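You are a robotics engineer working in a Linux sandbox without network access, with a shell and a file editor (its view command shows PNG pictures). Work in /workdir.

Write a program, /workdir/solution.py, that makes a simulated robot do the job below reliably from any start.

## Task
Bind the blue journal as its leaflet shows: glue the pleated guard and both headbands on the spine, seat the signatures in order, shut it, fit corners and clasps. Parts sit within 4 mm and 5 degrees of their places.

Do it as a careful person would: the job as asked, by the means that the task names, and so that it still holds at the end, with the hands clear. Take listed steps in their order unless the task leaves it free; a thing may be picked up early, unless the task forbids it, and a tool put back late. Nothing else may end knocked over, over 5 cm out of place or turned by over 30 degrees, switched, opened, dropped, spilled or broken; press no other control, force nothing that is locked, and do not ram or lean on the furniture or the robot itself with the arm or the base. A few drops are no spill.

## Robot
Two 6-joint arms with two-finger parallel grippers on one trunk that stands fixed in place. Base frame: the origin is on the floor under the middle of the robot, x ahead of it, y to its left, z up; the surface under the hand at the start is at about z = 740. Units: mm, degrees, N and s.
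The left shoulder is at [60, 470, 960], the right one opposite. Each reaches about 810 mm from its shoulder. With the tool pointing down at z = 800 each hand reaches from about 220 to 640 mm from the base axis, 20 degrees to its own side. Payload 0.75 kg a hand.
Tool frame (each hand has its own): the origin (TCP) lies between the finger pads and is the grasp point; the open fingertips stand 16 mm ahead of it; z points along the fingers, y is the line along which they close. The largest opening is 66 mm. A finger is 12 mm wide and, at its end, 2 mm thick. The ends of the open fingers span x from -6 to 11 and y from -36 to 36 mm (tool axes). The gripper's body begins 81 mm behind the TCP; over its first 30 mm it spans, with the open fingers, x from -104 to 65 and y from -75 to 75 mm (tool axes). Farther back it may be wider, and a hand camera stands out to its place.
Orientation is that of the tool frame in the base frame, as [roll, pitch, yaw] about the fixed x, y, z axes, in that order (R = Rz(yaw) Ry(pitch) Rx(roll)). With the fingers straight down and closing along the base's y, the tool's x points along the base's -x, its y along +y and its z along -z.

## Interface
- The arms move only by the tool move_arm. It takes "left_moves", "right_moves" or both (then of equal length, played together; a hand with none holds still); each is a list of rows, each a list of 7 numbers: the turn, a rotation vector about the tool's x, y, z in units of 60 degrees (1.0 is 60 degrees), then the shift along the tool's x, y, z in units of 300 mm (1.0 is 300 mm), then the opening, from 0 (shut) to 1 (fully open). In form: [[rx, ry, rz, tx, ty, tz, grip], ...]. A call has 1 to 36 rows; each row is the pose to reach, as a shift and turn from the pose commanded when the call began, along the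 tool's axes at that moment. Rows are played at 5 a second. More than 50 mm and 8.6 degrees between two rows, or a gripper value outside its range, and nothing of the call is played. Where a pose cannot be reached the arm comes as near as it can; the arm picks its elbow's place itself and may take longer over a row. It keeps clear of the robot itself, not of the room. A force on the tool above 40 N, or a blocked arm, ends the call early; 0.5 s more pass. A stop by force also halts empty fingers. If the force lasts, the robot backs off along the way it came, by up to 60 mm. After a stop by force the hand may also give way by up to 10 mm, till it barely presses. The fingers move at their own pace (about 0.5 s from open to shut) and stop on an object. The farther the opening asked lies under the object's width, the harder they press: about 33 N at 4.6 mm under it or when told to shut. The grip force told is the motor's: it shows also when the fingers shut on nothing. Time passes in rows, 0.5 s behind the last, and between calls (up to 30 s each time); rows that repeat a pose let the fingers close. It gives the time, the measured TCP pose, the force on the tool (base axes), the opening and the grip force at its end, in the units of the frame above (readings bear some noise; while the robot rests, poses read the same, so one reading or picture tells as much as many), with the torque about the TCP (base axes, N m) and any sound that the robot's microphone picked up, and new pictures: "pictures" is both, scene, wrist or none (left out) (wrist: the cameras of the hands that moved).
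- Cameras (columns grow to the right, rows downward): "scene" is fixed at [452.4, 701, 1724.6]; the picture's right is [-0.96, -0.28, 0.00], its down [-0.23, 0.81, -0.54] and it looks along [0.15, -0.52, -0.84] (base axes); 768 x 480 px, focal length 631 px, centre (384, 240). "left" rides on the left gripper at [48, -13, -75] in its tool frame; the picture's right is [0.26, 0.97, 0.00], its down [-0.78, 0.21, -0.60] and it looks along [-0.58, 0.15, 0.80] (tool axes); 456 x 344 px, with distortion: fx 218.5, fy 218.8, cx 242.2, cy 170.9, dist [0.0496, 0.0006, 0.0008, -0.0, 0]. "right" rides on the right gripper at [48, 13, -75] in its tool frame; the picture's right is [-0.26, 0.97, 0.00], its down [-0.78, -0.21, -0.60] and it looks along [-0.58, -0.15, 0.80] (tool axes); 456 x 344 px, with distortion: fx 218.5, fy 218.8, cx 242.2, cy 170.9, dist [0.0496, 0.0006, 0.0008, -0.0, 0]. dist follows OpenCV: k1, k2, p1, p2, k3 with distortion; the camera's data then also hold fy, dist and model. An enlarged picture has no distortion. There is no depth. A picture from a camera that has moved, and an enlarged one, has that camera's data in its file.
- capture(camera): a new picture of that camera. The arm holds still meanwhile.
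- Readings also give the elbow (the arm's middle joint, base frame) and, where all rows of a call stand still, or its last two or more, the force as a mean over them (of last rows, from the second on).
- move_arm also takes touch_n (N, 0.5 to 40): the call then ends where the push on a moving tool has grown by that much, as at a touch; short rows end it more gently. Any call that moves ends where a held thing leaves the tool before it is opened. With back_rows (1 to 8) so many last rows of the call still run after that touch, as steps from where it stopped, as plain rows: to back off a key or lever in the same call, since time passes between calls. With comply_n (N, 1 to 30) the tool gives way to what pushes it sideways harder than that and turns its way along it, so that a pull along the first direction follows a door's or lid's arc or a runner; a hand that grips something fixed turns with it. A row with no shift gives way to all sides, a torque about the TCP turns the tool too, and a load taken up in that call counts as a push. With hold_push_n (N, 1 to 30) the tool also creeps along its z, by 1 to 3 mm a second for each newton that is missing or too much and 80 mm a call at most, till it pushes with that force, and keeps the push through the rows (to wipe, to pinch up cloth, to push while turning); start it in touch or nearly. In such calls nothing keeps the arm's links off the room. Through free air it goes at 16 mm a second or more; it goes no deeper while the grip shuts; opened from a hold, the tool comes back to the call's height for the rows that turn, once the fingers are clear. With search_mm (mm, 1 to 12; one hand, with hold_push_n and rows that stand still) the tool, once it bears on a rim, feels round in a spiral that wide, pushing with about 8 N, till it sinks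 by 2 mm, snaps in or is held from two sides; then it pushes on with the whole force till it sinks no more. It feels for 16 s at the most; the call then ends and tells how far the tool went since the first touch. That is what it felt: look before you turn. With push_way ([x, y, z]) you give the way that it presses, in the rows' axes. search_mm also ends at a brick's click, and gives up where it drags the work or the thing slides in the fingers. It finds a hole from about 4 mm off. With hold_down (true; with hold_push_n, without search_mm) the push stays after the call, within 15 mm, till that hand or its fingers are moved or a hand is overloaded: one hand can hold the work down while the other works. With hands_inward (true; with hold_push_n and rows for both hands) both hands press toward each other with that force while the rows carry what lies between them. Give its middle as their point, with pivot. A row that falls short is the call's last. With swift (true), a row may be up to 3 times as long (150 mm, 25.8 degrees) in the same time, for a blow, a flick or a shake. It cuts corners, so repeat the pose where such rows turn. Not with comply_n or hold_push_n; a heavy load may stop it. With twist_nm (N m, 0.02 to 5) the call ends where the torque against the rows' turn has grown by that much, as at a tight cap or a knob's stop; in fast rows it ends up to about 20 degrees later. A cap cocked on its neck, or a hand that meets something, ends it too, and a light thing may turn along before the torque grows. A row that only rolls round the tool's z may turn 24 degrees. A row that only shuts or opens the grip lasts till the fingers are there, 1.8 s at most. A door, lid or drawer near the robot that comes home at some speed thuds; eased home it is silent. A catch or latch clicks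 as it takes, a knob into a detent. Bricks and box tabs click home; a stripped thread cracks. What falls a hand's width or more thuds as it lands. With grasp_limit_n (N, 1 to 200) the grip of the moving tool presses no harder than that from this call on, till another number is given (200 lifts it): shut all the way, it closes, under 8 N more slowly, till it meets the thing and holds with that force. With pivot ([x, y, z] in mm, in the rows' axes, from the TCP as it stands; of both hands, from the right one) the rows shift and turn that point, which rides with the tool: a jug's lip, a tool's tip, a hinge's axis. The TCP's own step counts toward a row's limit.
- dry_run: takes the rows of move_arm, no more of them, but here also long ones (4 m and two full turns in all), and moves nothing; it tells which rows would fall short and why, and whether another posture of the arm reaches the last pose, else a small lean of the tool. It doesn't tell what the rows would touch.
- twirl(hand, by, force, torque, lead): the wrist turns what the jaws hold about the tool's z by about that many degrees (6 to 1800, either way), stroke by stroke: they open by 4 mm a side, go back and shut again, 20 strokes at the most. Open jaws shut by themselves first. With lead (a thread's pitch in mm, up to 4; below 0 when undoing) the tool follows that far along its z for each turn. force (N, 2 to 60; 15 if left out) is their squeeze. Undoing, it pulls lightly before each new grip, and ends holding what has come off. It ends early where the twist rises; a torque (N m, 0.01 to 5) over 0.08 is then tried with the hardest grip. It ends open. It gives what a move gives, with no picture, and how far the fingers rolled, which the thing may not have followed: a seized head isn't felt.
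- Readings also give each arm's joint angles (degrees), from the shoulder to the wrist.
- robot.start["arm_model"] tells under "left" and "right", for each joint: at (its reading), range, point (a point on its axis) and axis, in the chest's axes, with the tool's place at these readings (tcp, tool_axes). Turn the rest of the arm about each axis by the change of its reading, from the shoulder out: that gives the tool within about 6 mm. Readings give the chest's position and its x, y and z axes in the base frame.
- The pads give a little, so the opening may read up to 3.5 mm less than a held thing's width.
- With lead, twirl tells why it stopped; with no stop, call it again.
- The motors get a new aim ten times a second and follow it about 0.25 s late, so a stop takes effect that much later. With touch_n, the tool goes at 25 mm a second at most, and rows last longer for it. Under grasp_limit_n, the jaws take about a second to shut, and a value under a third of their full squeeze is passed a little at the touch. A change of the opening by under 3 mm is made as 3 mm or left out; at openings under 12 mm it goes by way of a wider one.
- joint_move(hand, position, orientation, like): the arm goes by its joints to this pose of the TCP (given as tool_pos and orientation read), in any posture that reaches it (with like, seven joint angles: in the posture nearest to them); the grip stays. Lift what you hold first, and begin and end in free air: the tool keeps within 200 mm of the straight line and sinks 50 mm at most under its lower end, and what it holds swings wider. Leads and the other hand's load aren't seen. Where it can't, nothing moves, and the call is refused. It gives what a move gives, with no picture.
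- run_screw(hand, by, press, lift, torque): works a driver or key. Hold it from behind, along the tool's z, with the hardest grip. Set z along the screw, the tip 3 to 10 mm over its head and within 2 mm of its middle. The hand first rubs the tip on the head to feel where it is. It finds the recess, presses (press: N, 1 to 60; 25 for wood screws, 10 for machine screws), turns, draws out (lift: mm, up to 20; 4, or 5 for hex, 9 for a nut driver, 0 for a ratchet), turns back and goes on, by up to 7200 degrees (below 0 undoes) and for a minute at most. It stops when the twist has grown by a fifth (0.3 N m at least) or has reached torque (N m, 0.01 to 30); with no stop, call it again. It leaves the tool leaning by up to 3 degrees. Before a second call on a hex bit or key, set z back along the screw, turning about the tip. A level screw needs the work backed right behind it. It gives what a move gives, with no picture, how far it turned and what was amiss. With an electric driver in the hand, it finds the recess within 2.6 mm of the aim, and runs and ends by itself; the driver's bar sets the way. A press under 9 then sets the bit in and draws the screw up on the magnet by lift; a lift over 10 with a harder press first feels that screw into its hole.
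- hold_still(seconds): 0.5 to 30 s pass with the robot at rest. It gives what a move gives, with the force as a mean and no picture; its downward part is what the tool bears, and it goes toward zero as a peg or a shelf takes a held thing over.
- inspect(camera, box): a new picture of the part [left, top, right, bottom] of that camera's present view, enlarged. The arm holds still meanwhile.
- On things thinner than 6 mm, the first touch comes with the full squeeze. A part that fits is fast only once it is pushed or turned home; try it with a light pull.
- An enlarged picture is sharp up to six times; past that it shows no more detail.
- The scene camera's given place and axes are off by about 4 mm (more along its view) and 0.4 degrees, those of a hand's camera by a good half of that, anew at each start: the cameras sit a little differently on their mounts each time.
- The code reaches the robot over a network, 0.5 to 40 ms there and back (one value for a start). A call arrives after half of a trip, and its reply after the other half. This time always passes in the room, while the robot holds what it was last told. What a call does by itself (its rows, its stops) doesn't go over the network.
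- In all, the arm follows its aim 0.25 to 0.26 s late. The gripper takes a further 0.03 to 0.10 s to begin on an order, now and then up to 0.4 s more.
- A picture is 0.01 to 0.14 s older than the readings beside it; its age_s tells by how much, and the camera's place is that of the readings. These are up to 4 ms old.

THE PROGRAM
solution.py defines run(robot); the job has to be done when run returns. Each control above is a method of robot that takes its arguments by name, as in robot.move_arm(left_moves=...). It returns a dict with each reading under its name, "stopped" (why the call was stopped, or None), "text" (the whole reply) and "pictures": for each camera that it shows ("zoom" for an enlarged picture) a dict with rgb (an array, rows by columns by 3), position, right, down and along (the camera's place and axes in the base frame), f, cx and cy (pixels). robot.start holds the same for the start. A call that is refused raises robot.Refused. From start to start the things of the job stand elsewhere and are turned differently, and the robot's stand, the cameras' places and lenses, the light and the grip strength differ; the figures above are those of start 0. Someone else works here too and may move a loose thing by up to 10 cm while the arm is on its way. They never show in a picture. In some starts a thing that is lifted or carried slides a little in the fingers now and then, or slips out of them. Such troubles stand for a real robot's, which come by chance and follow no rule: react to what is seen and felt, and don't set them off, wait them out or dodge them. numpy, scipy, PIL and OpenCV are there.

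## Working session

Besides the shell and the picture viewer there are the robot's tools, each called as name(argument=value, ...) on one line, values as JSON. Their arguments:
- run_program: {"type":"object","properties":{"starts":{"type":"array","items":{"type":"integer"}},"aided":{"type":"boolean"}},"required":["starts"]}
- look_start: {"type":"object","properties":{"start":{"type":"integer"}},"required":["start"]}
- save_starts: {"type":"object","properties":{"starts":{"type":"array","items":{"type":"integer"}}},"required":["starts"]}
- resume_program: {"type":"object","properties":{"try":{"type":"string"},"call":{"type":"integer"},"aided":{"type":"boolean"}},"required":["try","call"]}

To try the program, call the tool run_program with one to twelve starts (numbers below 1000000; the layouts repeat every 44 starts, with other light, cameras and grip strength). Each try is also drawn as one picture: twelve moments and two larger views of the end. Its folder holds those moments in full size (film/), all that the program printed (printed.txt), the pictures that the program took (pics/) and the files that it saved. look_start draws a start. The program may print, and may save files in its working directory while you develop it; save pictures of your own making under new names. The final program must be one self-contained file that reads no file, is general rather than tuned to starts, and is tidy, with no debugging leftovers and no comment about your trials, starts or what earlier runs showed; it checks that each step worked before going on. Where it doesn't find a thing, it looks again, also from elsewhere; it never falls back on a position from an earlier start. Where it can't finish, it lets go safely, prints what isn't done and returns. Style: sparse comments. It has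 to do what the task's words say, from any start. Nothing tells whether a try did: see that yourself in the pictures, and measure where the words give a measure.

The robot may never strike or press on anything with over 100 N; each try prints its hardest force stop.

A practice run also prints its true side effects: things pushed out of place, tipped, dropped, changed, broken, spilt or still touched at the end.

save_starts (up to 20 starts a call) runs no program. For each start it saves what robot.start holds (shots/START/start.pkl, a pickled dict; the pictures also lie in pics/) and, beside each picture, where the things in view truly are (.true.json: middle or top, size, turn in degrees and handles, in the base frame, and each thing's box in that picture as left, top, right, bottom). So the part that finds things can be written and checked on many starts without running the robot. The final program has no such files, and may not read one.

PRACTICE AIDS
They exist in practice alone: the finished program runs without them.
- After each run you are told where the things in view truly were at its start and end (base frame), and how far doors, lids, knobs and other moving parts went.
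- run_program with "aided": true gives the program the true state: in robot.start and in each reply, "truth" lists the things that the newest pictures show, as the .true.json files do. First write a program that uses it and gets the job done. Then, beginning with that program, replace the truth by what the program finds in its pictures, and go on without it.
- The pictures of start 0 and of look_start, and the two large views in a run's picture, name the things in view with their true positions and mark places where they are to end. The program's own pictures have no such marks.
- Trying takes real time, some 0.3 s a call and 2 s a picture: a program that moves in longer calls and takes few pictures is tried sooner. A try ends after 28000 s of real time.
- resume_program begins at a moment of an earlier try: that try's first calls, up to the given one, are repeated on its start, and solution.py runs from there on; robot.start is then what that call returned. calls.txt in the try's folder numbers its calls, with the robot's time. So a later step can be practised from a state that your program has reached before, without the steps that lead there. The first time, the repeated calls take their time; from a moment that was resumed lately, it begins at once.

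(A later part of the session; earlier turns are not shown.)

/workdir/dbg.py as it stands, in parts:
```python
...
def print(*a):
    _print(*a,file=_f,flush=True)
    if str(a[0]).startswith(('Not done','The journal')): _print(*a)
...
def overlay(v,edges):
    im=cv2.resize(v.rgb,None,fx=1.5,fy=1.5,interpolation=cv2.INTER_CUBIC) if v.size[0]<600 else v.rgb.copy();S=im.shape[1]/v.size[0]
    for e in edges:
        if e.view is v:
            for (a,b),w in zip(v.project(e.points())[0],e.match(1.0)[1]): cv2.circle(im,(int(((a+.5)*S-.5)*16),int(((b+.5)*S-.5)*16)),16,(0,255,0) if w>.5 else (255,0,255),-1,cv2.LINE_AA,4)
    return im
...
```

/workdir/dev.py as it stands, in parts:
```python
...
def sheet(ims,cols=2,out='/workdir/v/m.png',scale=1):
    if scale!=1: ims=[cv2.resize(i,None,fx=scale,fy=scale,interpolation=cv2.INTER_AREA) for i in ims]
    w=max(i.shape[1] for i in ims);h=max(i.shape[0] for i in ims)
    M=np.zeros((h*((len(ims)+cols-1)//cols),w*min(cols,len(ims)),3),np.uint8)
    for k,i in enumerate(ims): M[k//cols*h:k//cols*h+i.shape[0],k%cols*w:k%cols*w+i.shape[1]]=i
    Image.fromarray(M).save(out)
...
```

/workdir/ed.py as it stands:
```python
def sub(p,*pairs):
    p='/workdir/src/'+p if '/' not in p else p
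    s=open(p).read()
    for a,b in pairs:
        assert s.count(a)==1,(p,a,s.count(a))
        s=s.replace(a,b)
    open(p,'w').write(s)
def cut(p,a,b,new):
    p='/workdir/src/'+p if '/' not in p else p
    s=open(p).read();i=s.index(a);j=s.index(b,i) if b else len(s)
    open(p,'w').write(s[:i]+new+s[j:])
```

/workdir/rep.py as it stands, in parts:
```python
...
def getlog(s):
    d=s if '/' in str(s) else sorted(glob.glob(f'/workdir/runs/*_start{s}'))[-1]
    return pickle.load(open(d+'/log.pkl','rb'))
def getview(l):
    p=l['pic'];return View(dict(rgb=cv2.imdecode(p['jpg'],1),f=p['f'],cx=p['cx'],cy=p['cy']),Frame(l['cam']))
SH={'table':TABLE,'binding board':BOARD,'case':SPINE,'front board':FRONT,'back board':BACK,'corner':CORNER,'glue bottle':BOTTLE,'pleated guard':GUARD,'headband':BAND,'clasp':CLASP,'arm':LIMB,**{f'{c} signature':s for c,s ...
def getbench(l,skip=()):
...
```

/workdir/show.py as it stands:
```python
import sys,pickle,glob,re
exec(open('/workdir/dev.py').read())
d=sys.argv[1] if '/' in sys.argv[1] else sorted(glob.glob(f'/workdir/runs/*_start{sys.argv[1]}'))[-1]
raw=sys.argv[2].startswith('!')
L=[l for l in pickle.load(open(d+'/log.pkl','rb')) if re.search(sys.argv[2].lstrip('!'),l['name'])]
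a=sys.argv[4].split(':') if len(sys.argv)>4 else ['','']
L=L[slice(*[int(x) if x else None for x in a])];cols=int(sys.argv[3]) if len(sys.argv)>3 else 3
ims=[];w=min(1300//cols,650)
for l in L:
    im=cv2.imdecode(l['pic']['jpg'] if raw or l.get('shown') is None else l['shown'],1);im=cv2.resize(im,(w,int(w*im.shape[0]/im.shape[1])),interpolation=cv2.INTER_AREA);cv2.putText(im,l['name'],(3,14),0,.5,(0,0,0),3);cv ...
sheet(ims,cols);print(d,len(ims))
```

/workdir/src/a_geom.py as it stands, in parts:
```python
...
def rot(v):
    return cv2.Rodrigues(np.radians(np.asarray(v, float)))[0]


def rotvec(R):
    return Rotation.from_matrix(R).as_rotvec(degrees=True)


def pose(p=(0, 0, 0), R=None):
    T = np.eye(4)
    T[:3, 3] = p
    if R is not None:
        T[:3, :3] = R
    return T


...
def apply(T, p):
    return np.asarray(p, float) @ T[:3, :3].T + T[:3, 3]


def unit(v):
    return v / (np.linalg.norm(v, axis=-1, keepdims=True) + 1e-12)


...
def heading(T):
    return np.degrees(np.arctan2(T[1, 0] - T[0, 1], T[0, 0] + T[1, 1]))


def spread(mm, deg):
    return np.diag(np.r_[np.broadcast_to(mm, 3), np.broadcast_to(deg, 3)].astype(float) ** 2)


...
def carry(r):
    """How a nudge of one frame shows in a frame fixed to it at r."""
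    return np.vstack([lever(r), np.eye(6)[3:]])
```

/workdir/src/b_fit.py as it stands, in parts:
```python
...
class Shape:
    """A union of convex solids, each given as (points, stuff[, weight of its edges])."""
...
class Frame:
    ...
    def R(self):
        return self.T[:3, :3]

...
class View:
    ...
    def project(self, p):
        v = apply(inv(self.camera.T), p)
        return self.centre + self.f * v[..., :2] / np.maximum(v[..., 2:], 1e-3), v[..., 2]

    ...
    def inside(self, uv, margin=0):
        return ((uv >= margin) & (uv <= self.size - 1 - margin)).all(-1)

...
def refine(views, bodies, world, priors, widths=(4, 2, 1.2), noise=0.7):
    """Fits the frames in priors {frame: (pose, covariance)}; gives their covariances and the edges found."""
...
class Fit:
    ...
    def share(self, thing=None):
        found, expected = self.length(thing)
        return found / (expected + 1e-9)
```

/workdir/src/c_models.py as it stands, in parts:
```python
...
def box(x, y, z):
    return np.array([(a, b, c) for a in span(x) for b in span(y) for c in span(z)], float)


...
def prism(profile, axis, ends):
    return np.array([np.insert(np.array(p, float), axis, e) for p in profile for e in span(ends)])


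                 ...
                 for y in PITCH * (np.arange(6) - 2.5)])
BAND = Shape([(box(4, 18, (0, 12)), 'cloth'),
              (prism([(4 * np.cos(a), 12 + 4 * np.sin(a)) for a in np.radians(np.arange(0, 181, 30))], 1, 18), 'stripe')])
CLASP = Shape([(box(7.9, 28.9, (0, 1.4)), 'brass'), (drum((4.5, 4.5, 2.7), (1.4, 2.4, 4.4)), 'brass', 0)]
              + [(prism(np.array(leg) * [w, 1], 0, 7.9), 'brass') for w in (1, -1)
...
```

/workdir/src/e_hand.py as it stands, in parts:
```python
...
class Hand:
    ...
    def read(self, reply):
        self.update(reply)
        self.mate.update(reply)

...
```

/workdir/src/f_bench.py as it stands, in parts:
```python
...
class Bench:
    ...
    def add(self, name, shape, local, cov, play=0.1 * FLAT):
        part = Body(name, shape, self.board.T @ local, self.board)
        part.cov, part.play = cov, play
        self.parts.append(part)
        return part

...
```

View /workdir/v/m.png

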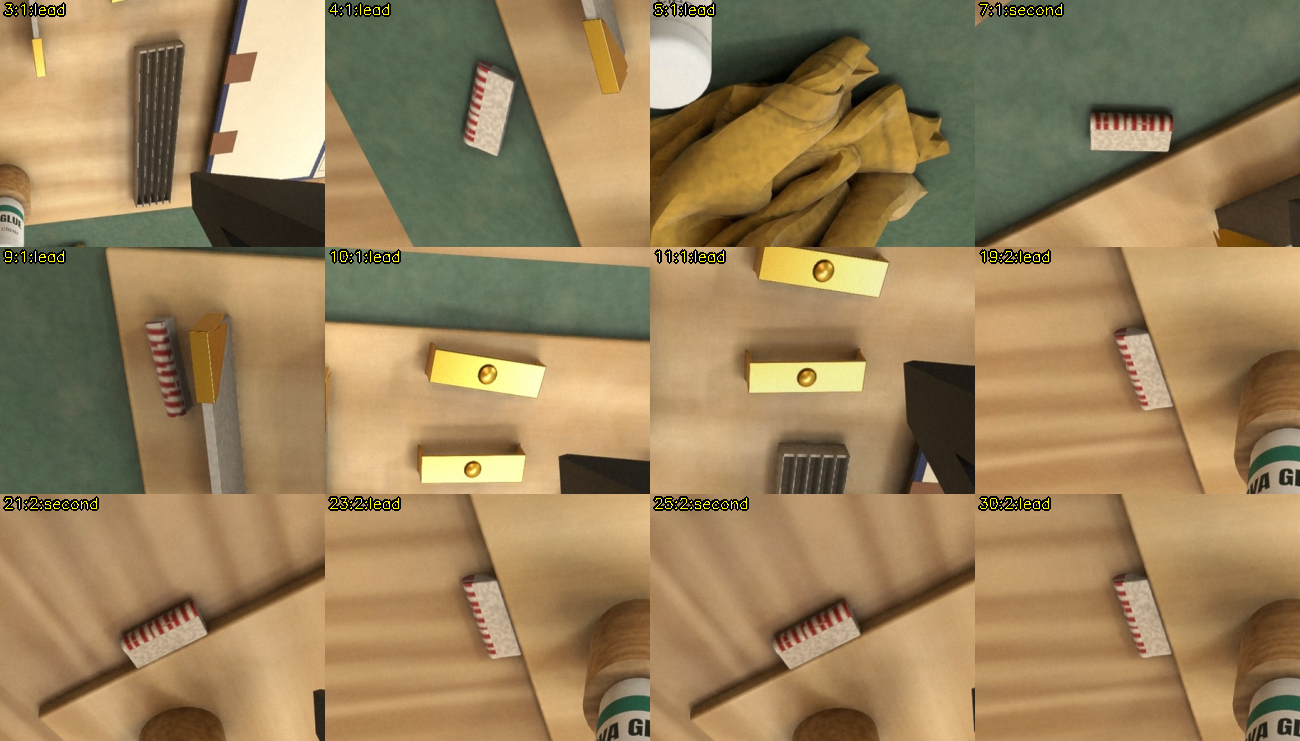

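```bash
cd /workdir && cat > t44.py <<'E'
exec(open('rep.py').read())
ims=[]
for s in (14,9,2):
    L=getlog(s);c=[]
    for k,l in enumerate(L):
        v=getview(l)
        for n,T in l['world']:
            if n=='headband':
                m=apply(T,BAND.middle);uv,z=v.project(m)
                if z>20 and v.inside(uv,60): c.append((v.f/z,k,uv,z,abs(unit(m-v.camera.p)@T[:3,1])))
    c.sort(key=lambda x:-x[0]*(1+2*x[4]**4))
    used=[]
    for r,k,uv,z,e in c:
        if any(abs(k-u)<6 for u in used): continue
        used.append(k);v=getview(L[k]);h=int(r*(24-10*e*e))
        im=cv2.resize(cv2.getRectSubPix(v.rgb,(2*h,2*h),tuple(map(float,uv))),(325,325),interpolation=cv2.INTER_CUBIC);cv2.putText(im,f'{s} {L[k]["name"]} {r:.1f}',(3,14),0,.5,(255,255,0),1);ims.append(im)
        if len(used)==4: break
sheet(ims,4)
E
python3 t44.py
```

```text
(no output)
```

View /workdir/v/m.png

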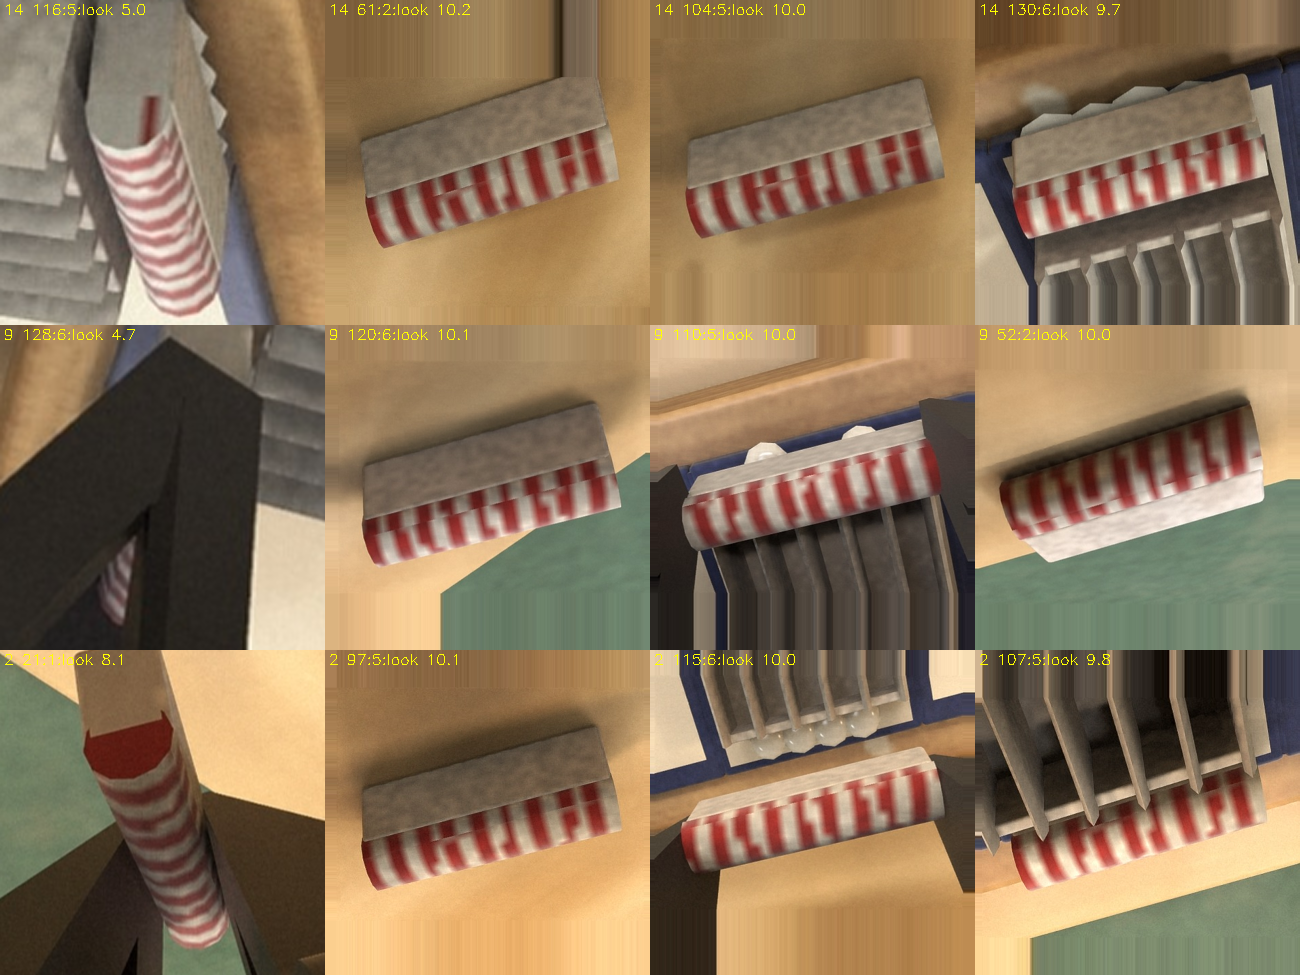

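```bash
cd /workdir && cat > t45.py <<'E'
exec(open('rep.py').read())
def band(hw,r,zc,hl,ph=0,n=10):
    return Shape([(box(hw,hl,(0,zc)),'cloth'),(prism([(r*np.cos(a),zc+r*np.sin(a)) for a in np.radians(ph+np.arange(n)*360/n)],1,hl+0.02),'stripe')])
S=[]
for d in sorted(glob.glob('runs/03[346]_start*')):
    try: L=getlog(d)
    except Exception: continue
    for k,l in enumerate(L):
        if 'look' not in l['name'] or l['name'].split(':')[1] not in '56': continue
        v=None
        for j,(n,T) in enumerate(l['world']):
            if n=='headband' and abs(T[2,3]-748)<.6 and T[2,2]>.9999:
                v=v or getview(l);m=apply(T,BAND.middle);uv,z=v.project(m)
                if z>20 and v.inside(uv,120) and v.f/z>5:
                    b=getbench(l);S.append((v,b,b.W[j],T))
print(len(S),[int(np.degrees(np.arcsin(unit(apply(T,BAND.middle)-v.camera.p)@T[:3,0]))) for v,b,p,T in S])
def cost(a):
    sh=band(*a);tot=0;res=[];dz=[]
    for v,b,p,T in S:
        p.shape=sh;p.T=T
        f=refine([v],[p],b.W,{p:(T,spread((1,1,.5),(.1,.1,1)))},widths=(5,3,1.8));tot+=f.share();dz.append(p.p[2]-T[2,3])
    return tot/len(S),np.mean(dz)
print('old',cost((4,4,12,18,0,12)))
a=[3.6,4.2,12,18];best=cost(a);print(a,best)
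for st in(.3,.15,.08):
  for i in range(4):
    for sg in(1,-1):
        while True:
            c=list(a);c[i]+=sg*st;x=cost(c)
            if x[0]>best[0]: a,best=c,x
            else: break
  print(np.round(a,2),best)
print('phase',cost(a+[18]),'12',cost(a+[0,12]))
E
time python3 t45.py
```

```text
32 [-26, -38, 15, 22, 9, 12, 31, 43, 12, 16, 28, 40, 33, 50, -10, -15, -27, -38, -13, -19, 28, 39, 35, 48, -30, -43, 10, 14, -11, -16, -32, -46]
old (np.float64(0.6063991575307829), np.float64(0.1841386101727096))
[3.6, 4.2, 12, 18] (np.float64(0.6787201210847689), np.float64(0.004379721001875225))
[ 3.9  4.2 12.  18.3] (np.float64(0.7402694835665247), np.float64(-1.537335724896593))
[ 3.6   4.2  12.15 18.3 ] (np.float64(0.7481248127270042), np.float64(-1.5900140859162661))
[ 3.6   4.2  12.15 18.3 ] (np.float64(0.7481248127270042), np.float64(-1.5900140859162661))
phase (np.float64(0.6714463882097828), np.float64(-1.8900534282962589)) 12 (np.float64(0.6116759322949811), np.float64(-1.9214285491128038))
real	0m25.766s
user	0m25.456s
sys	0m0.280s
```

```bash
cd /workdir && python3 - <<'E'
s=open('t45.py').read()
s=s[:s.index("print('old'")]+'''
def band(hw,r,zc,hb,ph=0,n=10):
    return Shape([(box(hw,hb,(0,zc)),'cloth'),(prism([(r*np.cos(a),zc+r*np.sin(a)) for a in np.radians(ph+np.arange(n)*360/n)],1,18.02),'stripe')])
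a=[3.55,4.1,12,18];best=cost(a);print(a,best)
for st in(.4,.2,.1,.05):
  for i in range(4):
    for sg in(1,-1):
        while True:
            c=list(a);c[i]+=sg*st;x=cost(c)
            if x[0]>best[0]: a,best=c,x
            else: break
  print(np.round(a,2),best)
ims=[]
for v,b,p,T in S[1::3][:8]:
    p.shape=band(*a);p.T=T;f=refine([v],[p],b.W,{p:(T,spread((1,1,.5),(.1,.1,1)))},widths=(5,3,1.8));ims.append(cv2.resize(overlay(v,f.edges),(430,324),interpolation=cv2.INTER_AREA))
sheet(ims[:6],3)
'''
open('t46.py','w').write(s)
E
python3 t46.py
```

```text
32 [-26, -38, 15, 22, 9, 12, 31, 43, 12, 16, 28, 40, 33, 50, -10, -15, -27, -38, -13, -19, 28, 39, 35, 48, -30, -43, 10, 14, -11, -16, -32, -46]
[3.55, 4.1, 12, 18] (np.float64(0.6554165059559298), np.float64(0.35995616394749064))
[ 3.95  4.1  12.   18.  ] (np.float64(0.6963305174226253), np.float64(-0.09755316515944301))
[ 3.75  4.1  12.2  18.  ] (np.float64(0.7033500000069094), np.float64(-0.13071774340859577))
[ 3.75  4.1  12.3  18.  ] (np.float64(0.7043349790431785), np.float64(-0.23832948557145173))
[ 3.75  4.05 12.35 18.  ] (np.float64(0.7047878993344319), np.float64(-0.1577564007648533))
```

View /workdir/v/m.png

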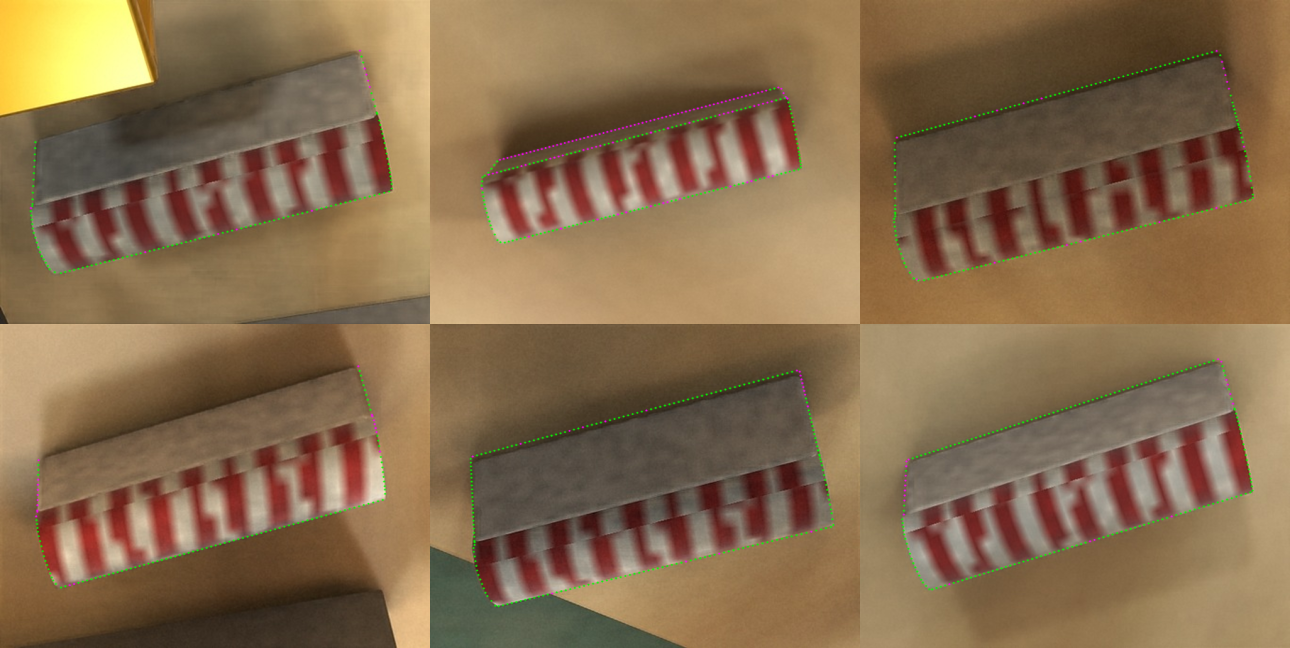

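```bash
cd /workdir && python3 - <<'E'
s=open('t46.py').read()
s=s.replace('''def band(hw,r,zc,hb,ph=0,n=10):
    return Shape([(box(hw,hb,(0,zc)),'cloth'),(prism([(r*np.cos(a),zc+r*np.sin(a)) for a in np.radians(ph+np.arange(n)*360/n)],1,18.02),'stripe')])
a=[3.55,4.1,12,18]''','''def band(hw,r,zc,zb):
    return Shape([(box(hw,18,(0,zb)),'cloth'),(prism([(hw,zb),(-hw,zb)]+[(r*np.cos(a),zc+r*np.sin(a)) for a in np.radians(np.arange(6)*36)],1,18.02),'stripe')])
a=[3.6,4.1,12,9.8]''')
open('t46.py','w').write(s)
E
python3 t46.py
```

```text
32 [-26, -38, 15, 22, 9, 12, 31, 43, 12, 16, 28, 40, 33, 50, -10, -15, -27, -38, -13, -19, 28, 39, 35, 48, -30, -43, 10, 14, -11, -16, -32, -46]
[3.6, 4.1, 12, 9.8] (np.float64(0.5018867787005991), np.float64(0.1471582245234515))
[ 4.   4.1 12.  11.4] (np.float64(0.7080904906326515), np.float64(-0.17957221683873215))
[ 4.   4.1 12.  11.4] (np.float64(0.7080904906326515), np.float64(-0.17957221683873215))
[ 4.   4.  12.  11.4] (np.float64(0.7180054954884124), np.float64(0.05311007468563389))
[ 4.    4.   12.05 11.4 ] (np.float64(0.7188633072439106), np.float64(-0.02494961380068972))
```

View /workdir/v/m.png

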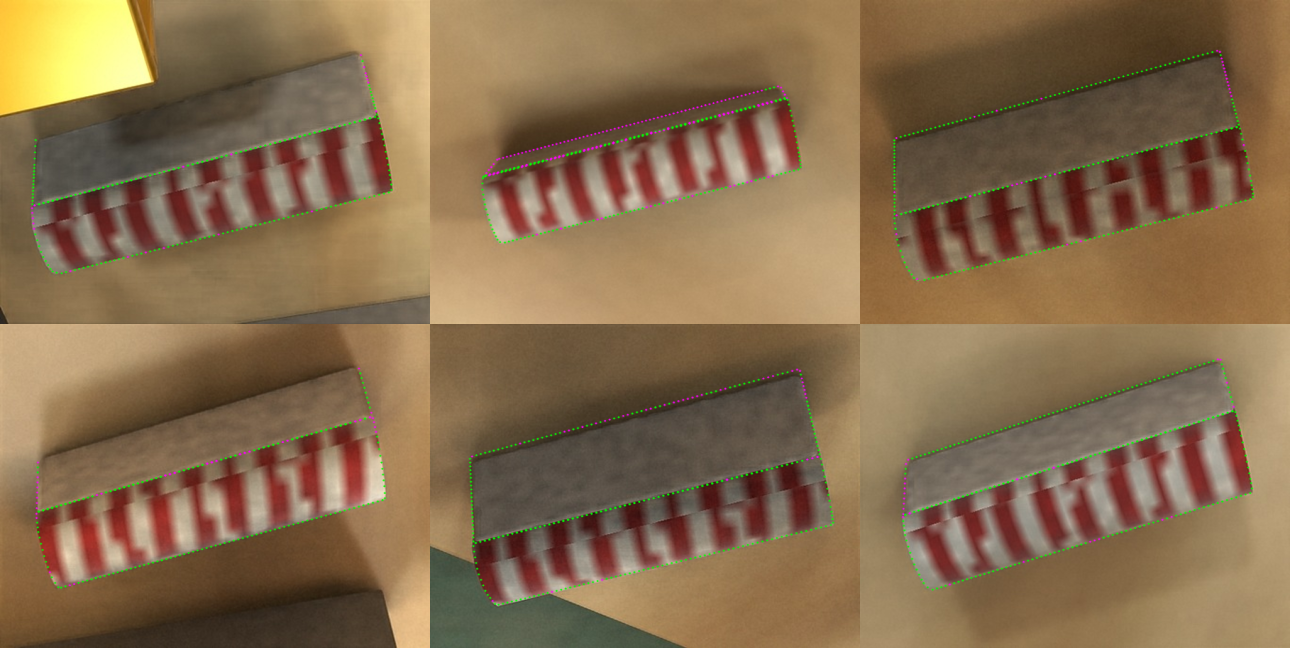

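```bash
cd /workdir && python3 - <<'E'
from ed import *
cut('c_models.py',"BAND = Shape","CLASP = Shape","""BAND = Shape([(box(4, 17.9, (0.2, 11.4)), 'cloth'), (box(3.4, 17.4, (0, 1)), 'cloth', 0),
              (prism([(x * w, z) for w in (1, -1) for x, z in ((4, 11.4), (4, 12), (3.24, 14.35), (1.24, 15.8))], 1, 18), 'stripe')])
""")
E
cat > t47.py <<'E'
exec(open('rep.py').read())
for s in (14,9,2):
  L=getlog(s)
  for idx,l in enumerate(L):
    if l['name'].split(':')[1] in '56' and l['world'][-1][0]=='headband' and idx>3 and all(np.allclose(L[idx-k]['world'][-1][1],l['world'][-1][1]) for k in(1,2,3)):
      b=getbench(l);band=b.W[-1];V=[getview(L[k]) for k in(idx-2,idx)];T0=band.T;res=[]
      T1=pose(band.middle,rot(heading(T0)*Z))@pose(-BAND.middle);band.T=T1;r=carry(band.p-band.middle)
      f=refine(V,[band],b.W,{band:(T1,r@spread(1,(.5,.01,.5))@r.T)},widths=(5,3,1.8));s0=f.share();T1=band.T
      f=refine(V,[band],b.W,{band:(T1,r@spread(1,(.5,4,.5))@r.T)},widths=(5,3,1.8))
      print(s,idx,'logged',rotvec(T0[:3,:3]@rot(-heading(T0)*Z))[:2],'new',rotvec(band.R@rot(-heading(band.T)*Z))[:2],f'{s0:.2f} {f.share():.2f}',np.sqrt(f.cov[band][4,4]).round(2))
E
python3 t47.py; for s in 14 9 2; do ./lg $s 'bring.*band|take.*band' 220 '== 5' '== 7'; done
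```

```text
14 108 logged [-0.85 -5.13] new [-0.43 -2.59] 0.65 0.70 0.35
14 112 logged [-0.17 -0.72] new [0.09 2.14] 0.60 0.67 0.26
14 124 logged [-0.51 -7.88] new [ 0.18 -4.29] 0.61 0.73 0.5
14 128 logged [-0.4   0.11] new [0.01 3.91] 0.57 0.70 0.31
9 108 logged [-0.13  1.53] new [-0.15  0.7 ] 0.69 0.71 0.19
9 112 logged [-0.76  0.47] new [-0.69 -0.77] 0.66 0.72 0.17
9 124 logged [-0.19 -8.32] new [ 0.28 -4.58] 0.53 0.71 0.48
9 128 logged [0.15 0.08] new [-0.05  3.87] 0.60 0.78 0.29
2 101 logged [-0.9  -5.39] new [-0.32 -2.55] 0.75 0.77 0.39
2 105 logged [ 0.13 -0.55] new [0.2  2.45] 0.68 0.77 0.25
2 117 logged [ 0.1  -0.01] new [ 0.08 -0.76] 0.69 0.72 0.18
2 121 logged [ 0.08 -2.92] new [ 0.43 -4.36] 0.66 0.70 0.19
  take end=[0.8 2.2 1.8 0.5 -0.1 0.2] gap=34.60 what=headband est=[382.0 -265.1 756.2][-0.2 -0.2] true=[377.0 -266.0 756.0]y31T0
  bring miss=[0.3 -0.3 0.1 0.1 -0.1 0.2] what=headband est=[447.9 -1.4 803.0][-0.1 0.1] true=[445.0 -1.0 802.0]y89T7
  take end=[-2.9 -0.1 0.2 0.2 0.3 0.1] gap=34.60 what=headband est=[244.3 -368.7 756.2][0.2 0] true=[244.0 -367.0 756.0]y-173T0
  bring miss=[0.4 0 -0.1 0.2 0.1 -0.3] what=headband est=[283.7 -0.6 803.2][-0.2 -0.1] true=[281.0 0 803.0]y90T8
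  take end=[0.7 -0.2 0.4 0.2 0.1 0] gap=34.80 what=headband est=[373.4 -269.9 756.0][0 0] true=[371.0 -276.0 756.0]y90T0
  bring miss=[-0.2 -0.3 -0.5 -0.4 0.2 0] what=headband est=[448.6 -0.2 803.6][0.4 -0.3] true=[446.0 -6.0 803.0]y90T2
  take end=[-1.9 -1.5 -0.6 0 0.2 -0.2] gap=34.80 what=headband est=[466.8 -257.8 756.0][0 0] true=[465.0 -262.0 756.0]y60T0
  bring miss=[-0.2 0.1 0.1 0.1 -0.1 0.1] what=headband est=[283.5 -1.4 803.0][-0.1 0.1] true=[283.0 -7.0 802.0]y90T8
  take end=[-2.6 -0.9 -0.1 0 0.4 -0.2] gap=34.70 what=headband est=[392.3 -247.6 756.1][-0.2 -0.4] true=[397.0 -244.0 756.0]y59T0
  bring miss=[0 0.4 0 0 -0.2 0.2] what=headband est=[466.7 0.6 803.1][0 0.3] true=[471.0 2.0 803.0]y89T7
  take end=[0.8 0.8 1.3 0.3 -0.2 -0.1] gap=34.70 what=headband est=[484.2 -229.2 756.0][0 0] true=[487.0 -229.0 756.0]y-120T0
  bring miss=[0.1 0.1 0.5 0.1 -0.4 0] what=headband est=[302.5 0.7 802.5][-0.1 0.4] true=[308.0 3.0 802.0]y-90T3
```

```bash
cd /workdir && cat > t48.py <<'E'
exec(open('rep.py').read())
S=[]
for d in sorted(glob.glob('runs/03[346]_start*')):
  try: L=getlog(d)
  except Exception: continue
  seen=set()
  for idx,l in enumerate(L):
    st=l['name'].split(':')[1]
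    if st in '56' and st not in seen and l['world'][-1][0]=='headband' and idx>3 and all(np.allclose(L[idx-k]['world'][-1][1],l['world'][-1][1]) for k in(1,2,3)):
      seen.add(st);b=getbench(l);band=b.W[-1];S.append((b,band,[getview(L[k]) for k in(idx-2,idx)],pose(band.middle,rot(heading(band.T)*Z))@pose(-BAND.middle)))
print(len(S))
def mk(c,zb): return Shape([(box(4,17.9,(c,zb)),'cloth'),(prism([(x*w,z) for w in(1,-1) for x,z in((4,zb),(4,12),(3.24,14.35),(1.24,15.8))],1,18),'stripe')])
for c,zb in((0.2,11.4),(.6,11.4),(.9,11.4),(1.2,11.4),(.9,11.1)):
    o=[];s=[]
    for b,band,V,T1 in S:
        band.shape=mk(c,zb);band.T=T1;r=carry(band.p-band.middle)
        f=refine(V,[band],b.W,{band:(T1,r@spread(1,(.5,.01,.5))@r.T)},widths=(5,3,1.8));s.append(f.share());T2=band.T
        f=refine(V,[band],b.W,{band:(T2,r@spread(1,(.5,4,.5))@r.T)},widths=(5,3,1.8));o.append(rotvec(band.R@rot(-heading(band.T)*Z))[1])
    print(c,zb,np.round(o,1),np.mean(s).round(2))
ims=[]
for b,band,V,T1 in S[-6:]:
    band.shape=mk(.9,11.4);band.T=T1;r=carry(band.p-band.middle)
    f=refine(V,[band],b.W,{band:(T1,r@spread(1,(.5,.01,.5))@r.T)},widths=(5,3,1.8));v=V[0]
    im=overlay(v,f.edges);uv=(v.project(band.middle)[0]*1.5);h=int(v.f/v.project(band.middle)[1]*1.5*24)
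    ims.append(cv2.resize(cv2.getRectSubPix(im,(2*h,int(1.4*h)),tuple(map(float,uv))),(430,300),interpolation=cv2.INTER_CUBIC))
sheet(ims,3)
E
python3 t48.py
```

```text
18
0.2 11.4 [-2.7 -5.3  0.2  0.4 -2.1 -0.3 -2.7  6.9 -3.9  0.8 -2.8 -8.7 -2.6 -4.3 -2.6 -0.8  0.7 -4.6] 0.66
0.6 11.4 [-1.2 -6.4  1.8 -0.1 -0.5 -0.9 -1.1  9.  -1.9  0.3 -1.2 -9.7 -1.  -2.2 -0.6 -1.2  0.2 -2.9] 0.69
0.9 11.4 [-0.  -7.2  3.  -0.4  0.8 -1.4  0.1 10.1 -0.2 -0.1 -0.  -9.8  0.3 -0.5  0.6 -1.5 -0.1 -1.2] 0.69
1.2 11.4 [ 1.2 -8.1  4.3 -0.8  2.6 -1.9  1.4 10.7  1.5 -0.5  1.7 -2.6  2.   1.2  1.9 -1.9 -0.5  0.5] 0.66
0.9 11.1 [ 1.3 -8.1  4.8 -0.7  2.7 -1.8  1.6 13.2  1.7 -0.4  1.7 -2.5  2.   1.5  2.1 -1.8 -0.3  0.6] 0.67
```

View /workdir/v/m.png

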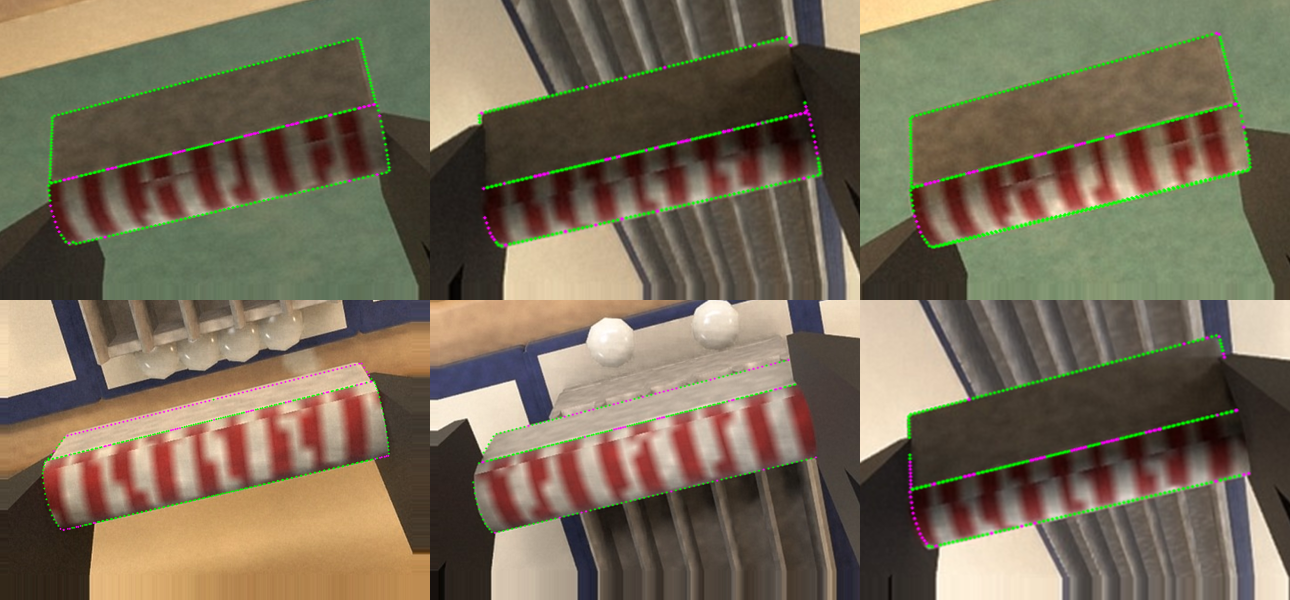

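```bash
cd /workdir && python3 - <<'E'
s=open('t48.py').read()
s=s[:s.index("for c,zb in((")].replace("S.append((b,","N.append((d,l['name'],rotvec(band.R@rot(-heading(band.T)*Z))[:2].round(1)));S.append((b,").replace("S=[]","S=[];N=[]")+'''
ims=[]
for i in(1,7,11,2):
    b,band,V,T1=S[i];print(N[i])
    band.shape=mk(.9,11.4);band.T=T1;r=carry(band.p-band.middle)
    f=refine(V,[band],b.W,{band:(T1,r@spread(1,(.5,.01,.5))@r.T)},widths=(5,3,1.8));print(f.share())
    for v in V:
        im=overlay(v,f.edges);uv=(v.project(band.middle)[0]*1.5);h=int(v.f/v.project(band.middle)[1]*1.5*24)
        ims.append(cv2.resize(cv2.getRectSubPix(im,(2*h,int(1.4*h)),tuple(map(float,uv))),(325,228),interpolation=cv2.INTER_CUBIC))
sheet(ims,4)
'''
exec(s)
E
```

```text
18
('runs/033_start13', '91:6:look', array([ 0. , -3.5]))
0.6555603142162312
('runs/034_start14', '85:6:look', array([ 0.1, -2.6]))
0.5558025751861504
('runs/034_start4', '97:6:look', array([ 0. , -6.8]))
0.5619851159804266
('runs/033_start3', '65:5:look', array([-0.4, -2.6]))
0.6991518932604562
```

View /workdir/v/m.png

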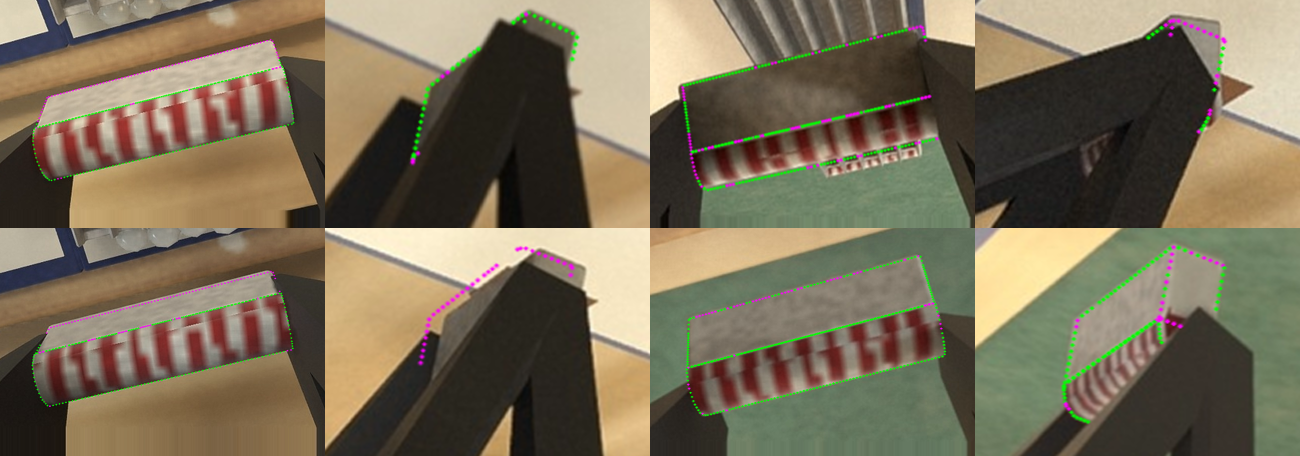

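```bash
cd /workdir && ./lg 17 'lead|second|loc|==|parts|board' 150 '== 0' '== 2' | head -40; python3 show.py 17 '!:1:look' 4 0:8
```

```text
== 0 finding the binding board call 0 clock 0 cpu 1
  board share=0.84 p=[499.6 6.0 774.0] yaw=0
  board share=0.85 p=[499.5 6.1 774.0] yaw=00
  loc 0 left 0.85 2372 [2.5 -10.9 0.2 5.7 -3.6 -2.1]
== 1 tidying the parts call 19 clock 14 cpu 4
  loc 2 right 0.84 2964 [-5.8 -6.7 1.0 4.5 0.4 -3.1]
  lead 3 0.69 [131.3 -250.6] headband [124.9 -251.6 -18.8] y0 T29
  lead 4 0.72 [34.6 -189.6] clasp [27.5 -193.7 -14.2] y164 T0
  lead 5 0.33 [210.4 -290.0] clasp [208.8 -265.9 -22.2] y136 T0
  second 7 0.68 [124.9 -251.6] headband [125.4 -251.7 -17.5] y180 T27
  lead 9 0.76 [-130.8 -39.2] pleated guard [-138.1 -44.8 -18.7] y166 T0
  lead 10 0.71 [-156.8 -316.1] headband [-157.2 -314.4 -19.0] y20 T1
  lead 11 0.73 [-143.1 -197.7] clasp [-143.5 -197.9 -14.2] y85 T0
  loc 12 right 0.8 3237 [-5.5 -2.2 -3.2 0.2 -0.1 0.2]
  second 13 0.71 [-138.1 -44.8] pleated guard [-138.8 -48.3 -19.6] y166 T5
  second 15 0.71 [-157.2 -314.4] headband [-157.1 -314.6 -20.5] y20 T2
  board share=0.78 p=[499.4 5.8 774.0] yaw=04
  lead 21 0.71 [131.8 -250.8] headband [126.7 -251.7 -18.8] y0 T33
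  second 23 0.68 [126.7 -251.7] headband [125.1 -251.8 -17.4] y180 T27
  board share=0.82 p=[499.0 5.8 774.0] yaw=03
  lead 30 0.76 [-131.1 -38.3] pleated guard [-138.6 -45.5 -21.2] y166 T2
  second 32 0.73 [-138.6 -45.5] pleated guard [-139.9 -48.0 -17.0] y166 T1
  loc 37 right 0.58 1804 [-0.4 -1.2 -0.9 0.3 0.2 0]
  parts clasp [27.5 -193.7 -14.2] y164 T0; clasp [-143.5 -197.9 -14.2] y85 T0; headband [125.1 -251.8 -17.4] y180 T27; pleated guard [-139.9 -48.0 -17
  board share=0.81 p=[499.0 6.2 774.0] yaw=00
== 2 laying out guard and headbands call 143 clock 206 cpu 55
/workdir/runs/036_start17 8
```

View /workdir/v/m.png

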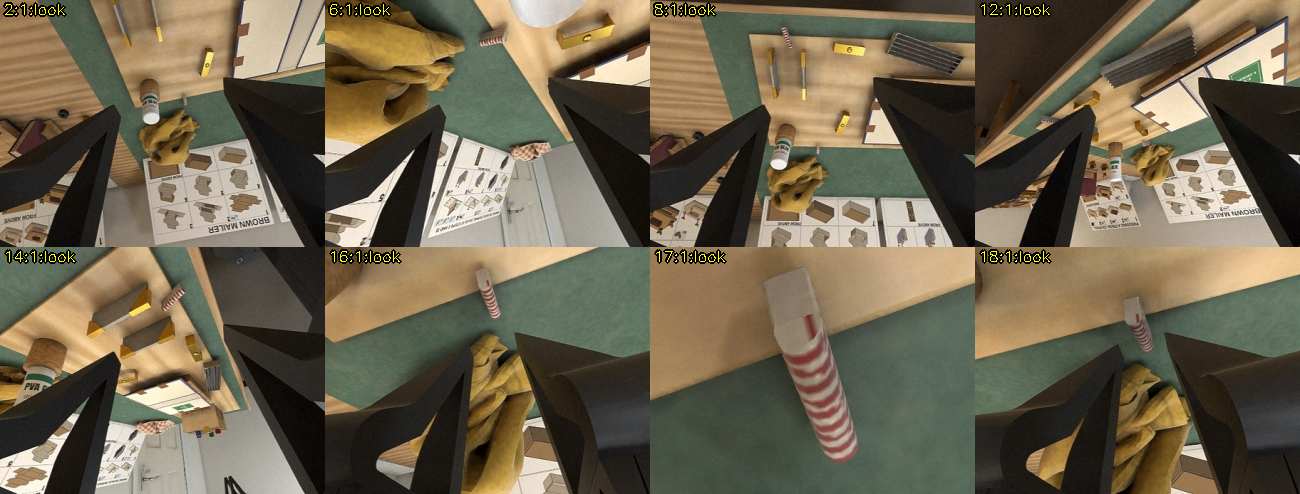

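```bash
cd /workdir && ./lg 17 'plan.*cost|take|lower|Trouble|>>|STRAY|look.*band|drag|==' 170 '== 1' '== 3' | head -60
```

```text
== 1 tidying the parts call 19 clock 14 cpu 4
  plan what=headband n=248 cost=11.37 awk=7.69 slants=[14.0 40.0] at=[0 -9.0 11.0] open=28
  look17 0.77 | tool [-0.6 -0.9 -0.1 0 -0.1 -0.1] | headband 0.75 [-0.1 -0.3 0.2 -4.2 2.2 1.6]
  look19 0.54 | tool [0.7 -0.3 0.8 0 0 -0.1] | headband 0.50 [0.8 0.1 0.3 0 0.1 -0.5]
Trouble: the headband has to be taken in another way
  plan what=pleated guard n=2517 cost=2.52 awk=2.44 slants=[5.7 5.0] at=[0 0 9.0] open=57.40
Trouble: the pleated guard has to be taken in another way
  plan what=headband n=2317 cost=2.39 awk=2.35 slants=[6.3 4.9] at=[0 0 13.0] open=48
  STRAYED what=headband was=0.34 now=0.73
  look34 0.75 | tool [-0.8 -0.2 0.3 0 0 0] | headband 0.73 [-0.7 -1.7 2.5 -2.8 -1.5 0.1]
  look36 0.76 | tool [-0.5 0.1 0.7 0.2 0 0] | headband 0.73 [0.1 0.2 0.7 -0.7 0.1 0]
  take end=[0.1 0.1 0.4 0 -0.1 0] gap=34.80 what=headband est=[341.0 -309.7 757.0][-2.1 -1.7] true=[344.0 -301.0 756.0]y-160T0
  look38 0.61 | tool [-0.5 -1.2 -0.9 0.2 0.2 0] | headband 0.63 [0 0.2 0 0 -0.6 0]
  >> 129 move_arm stopped in row 4 (right hand): the force on the tool changed by as much as was asked
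  lower miss=[3.5 0.7 0.6 0.4 -0.6 -0.2] what=headband est=[432.6 -213.3 756.8][0.4 -0.6] true=[435.0 -207.0 777.0]y179T5
  look40 0.44 | tool [-0.6 -0.7 -0.4 0.4 0 0] | headband 0.17 [2.8 -0.4 0 0 0 1.2]
Trouble: the headband is not where it was
== 2 laying out guard and headbands call 143 clock 206 cpu 55
  drag miss=[0 0.2 0 0 0 -0.1] p=[384.5 0.2 774.0]
  plan what=pleated guard n=109 cost=3.89 awk=2.45 slants=[10.1 10.0] at=[0 0 9.0] open=57.40
  plan what=headband n=608 cost=4.17 awk=3.53 slants=[20.0 20.0] at=[0 0 11.0] open=28
  look73 0.73 | tool [-0.3 -0.3 0 0.1 0.2 0] | headband 0.73 [0.4 0.3 0 0 0 -0.2]
  look75 0.65 | tool [-0.3 0.1 -0.1 0 0.2 0] | headband 0.65 [0.3 0 0 0 0 -0.1]
  take end=[-0.1 0.1 0.6 -0.1 0.2 -0.1] gap=6.80 what=headband est=[613.5 -245.5 748.0][0 0] true=[617.0 -237.0 748.0]y-174T0
Trouble: the binding board is not where it was
== 2 laying out guard and headbands call 263 clock 380 cpu 86
  look80 0.61 | tool [0 0 0 0 0 0] | headband 0.61 [-1.4 -0.3 0.8 0 -1.1 0]
  >> 277 move_arm stopped in row 4 (right hand): the force on the tool changed by as much as was asked
  lower miss=[-0.9 -0.5 0 -0.3 0.1 0] what=headband est=[613.0 -246.8 748.0][-0.4 0.2] true=[614.0 -238.0 748.0]y-174T1
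  look83 0.66 | tool [-0.8 0.2 0.9 0 -0.1 0] | headband 0.66 [0.7 -0.3 0 0 0 -0.3]
  plan what=pleated guard n=113 cost=3.93 awk=2.46 slants=[10.1 9.9] at=[0 0 9.0] open=57.40
  plan what=headband n=650 cost=4.31 awk=3.67 slants=[20.0 20.0] at=[0 0 11.0] open=28
  look86 0.65 | tool [-0.4 0 0 0 -0.1 0] | headband 0.65 [0.4 0 0 0 0 0]
  look88 0.62 | tool [-0.2 0.1 -0.1 0 -0.1 0] | headband 0.62 [0.2 -0.1 0 0 0 -0.1]
  take end=[-0.1 0.1 0.2 0 0.1 -0.1] gap=6.80 what=headband est=[615.2 -246.5 747.9][-0.1 0] true=[614.0 -239.0 748.0]y-175T0
  STRAYED what=headband was=0.50 now=0.61
  look90 0.67 | tool [0.9 -1.5 -0.2 0 -0.1 0.2] | headband 0.61 [5.8 -0.2 -2.6 1.3 9.2 1.3]
  >> 309 move_arm stopped in row 4 (right hand): the force on the tool changed by as much as was asked
  lower miss=[-0.3 0.6 1.8 0 -0.2 0.2] what=headband est=[394.1 -259.8 758.0][0 -0.1] true=[397.0 -250.0 759.0]y152T9
  look92 0.64 | tool [0.4 -0.5 -0.4 0 0.1 0.1] | headband 0.58 [-0.2 0.8 0 0 0 1.6]
  plan what=headband n=438 cost=14.01 awk=5.29 slants=[30.1 29.9] at=[-4.0 0 15.0] open=56
  plan what=headband n=992 cost=3.41 awk=1.43 slants=[10.1 9.9] at=[2.0 0 10.0] open=56
  plan what=headband n=992 cost=3.41 awk=1.43 slants=[10.1 9.9] at=[2.0 0 10.0] open=56
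  plan what=headband n=992 cost=3.41 awk=1.43 slants=[10.1 9.9] at=[2.0 0 10.0] open=56
Trouble: a headband is not to be found
== 2 laying out guard and headbands call 402 clock 633 cpu 200
  plan what=pleated guard n=108 cost=3.95 awk=2.46 slants=[10.1 9.9] at=[0 0 9.0] open=57.40
  plan what=headband n=442 cost=13.80 awk=5.21 slants=[30.1 29.9] at=[-4.0 0 15.0] open=56
  plan what=headband n=994 cost=3.40 awk=1.43 slants=[10.1 9.9] at=[2.0 0 10.0] open=56
  plan what=headband n=994 cost=3.40 awk=1.43 slants=[10.1 9.9] at=[2.0 0 10.0] open=56
  plan what=headband n=999 cost=3.40 awk=1.43 slants=[10.1 9.9] at=[2.0 0 10.0] open=56
  plan what=headband n=996 cost=3.40 awk=1.43 slants=[10.1 9.9] at=[2.0 0 10.0] open=56
  plan what=headband n=363 cost=7.70 awk=5.06 slants=[25.0 24.9] at=[2.0 0 10.0] open=56
== 3 gluing call 515 clock 846 cpu 320
```

```bash
cd /workdir && python3 show.py 17 '^(36|37|38|39|40|41|88|89|90|91|92|93):' 4; cat runs/036_start17/printed.txt | tail -5; ls runs/036_start17 | head -20
```

```text
/workdir/runs/036_start17 12
Not done: a headband; a headband
calls.txt
ck_0_0.pkl
ck_1_19.pkl
ck_2_143.pkl
ck_2_263.pkl
ck_2_402.pkl
ck_3_515.pkl
ck_4_621.pkl
ck_5_677.pkl
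ck_5_701.pkl
ck_5_758.pkl
ck_5_810.pkl
ck_5_862.pkl
film
film.png
log.pkl
log.txt
pics
printed.txt
solution.py
```

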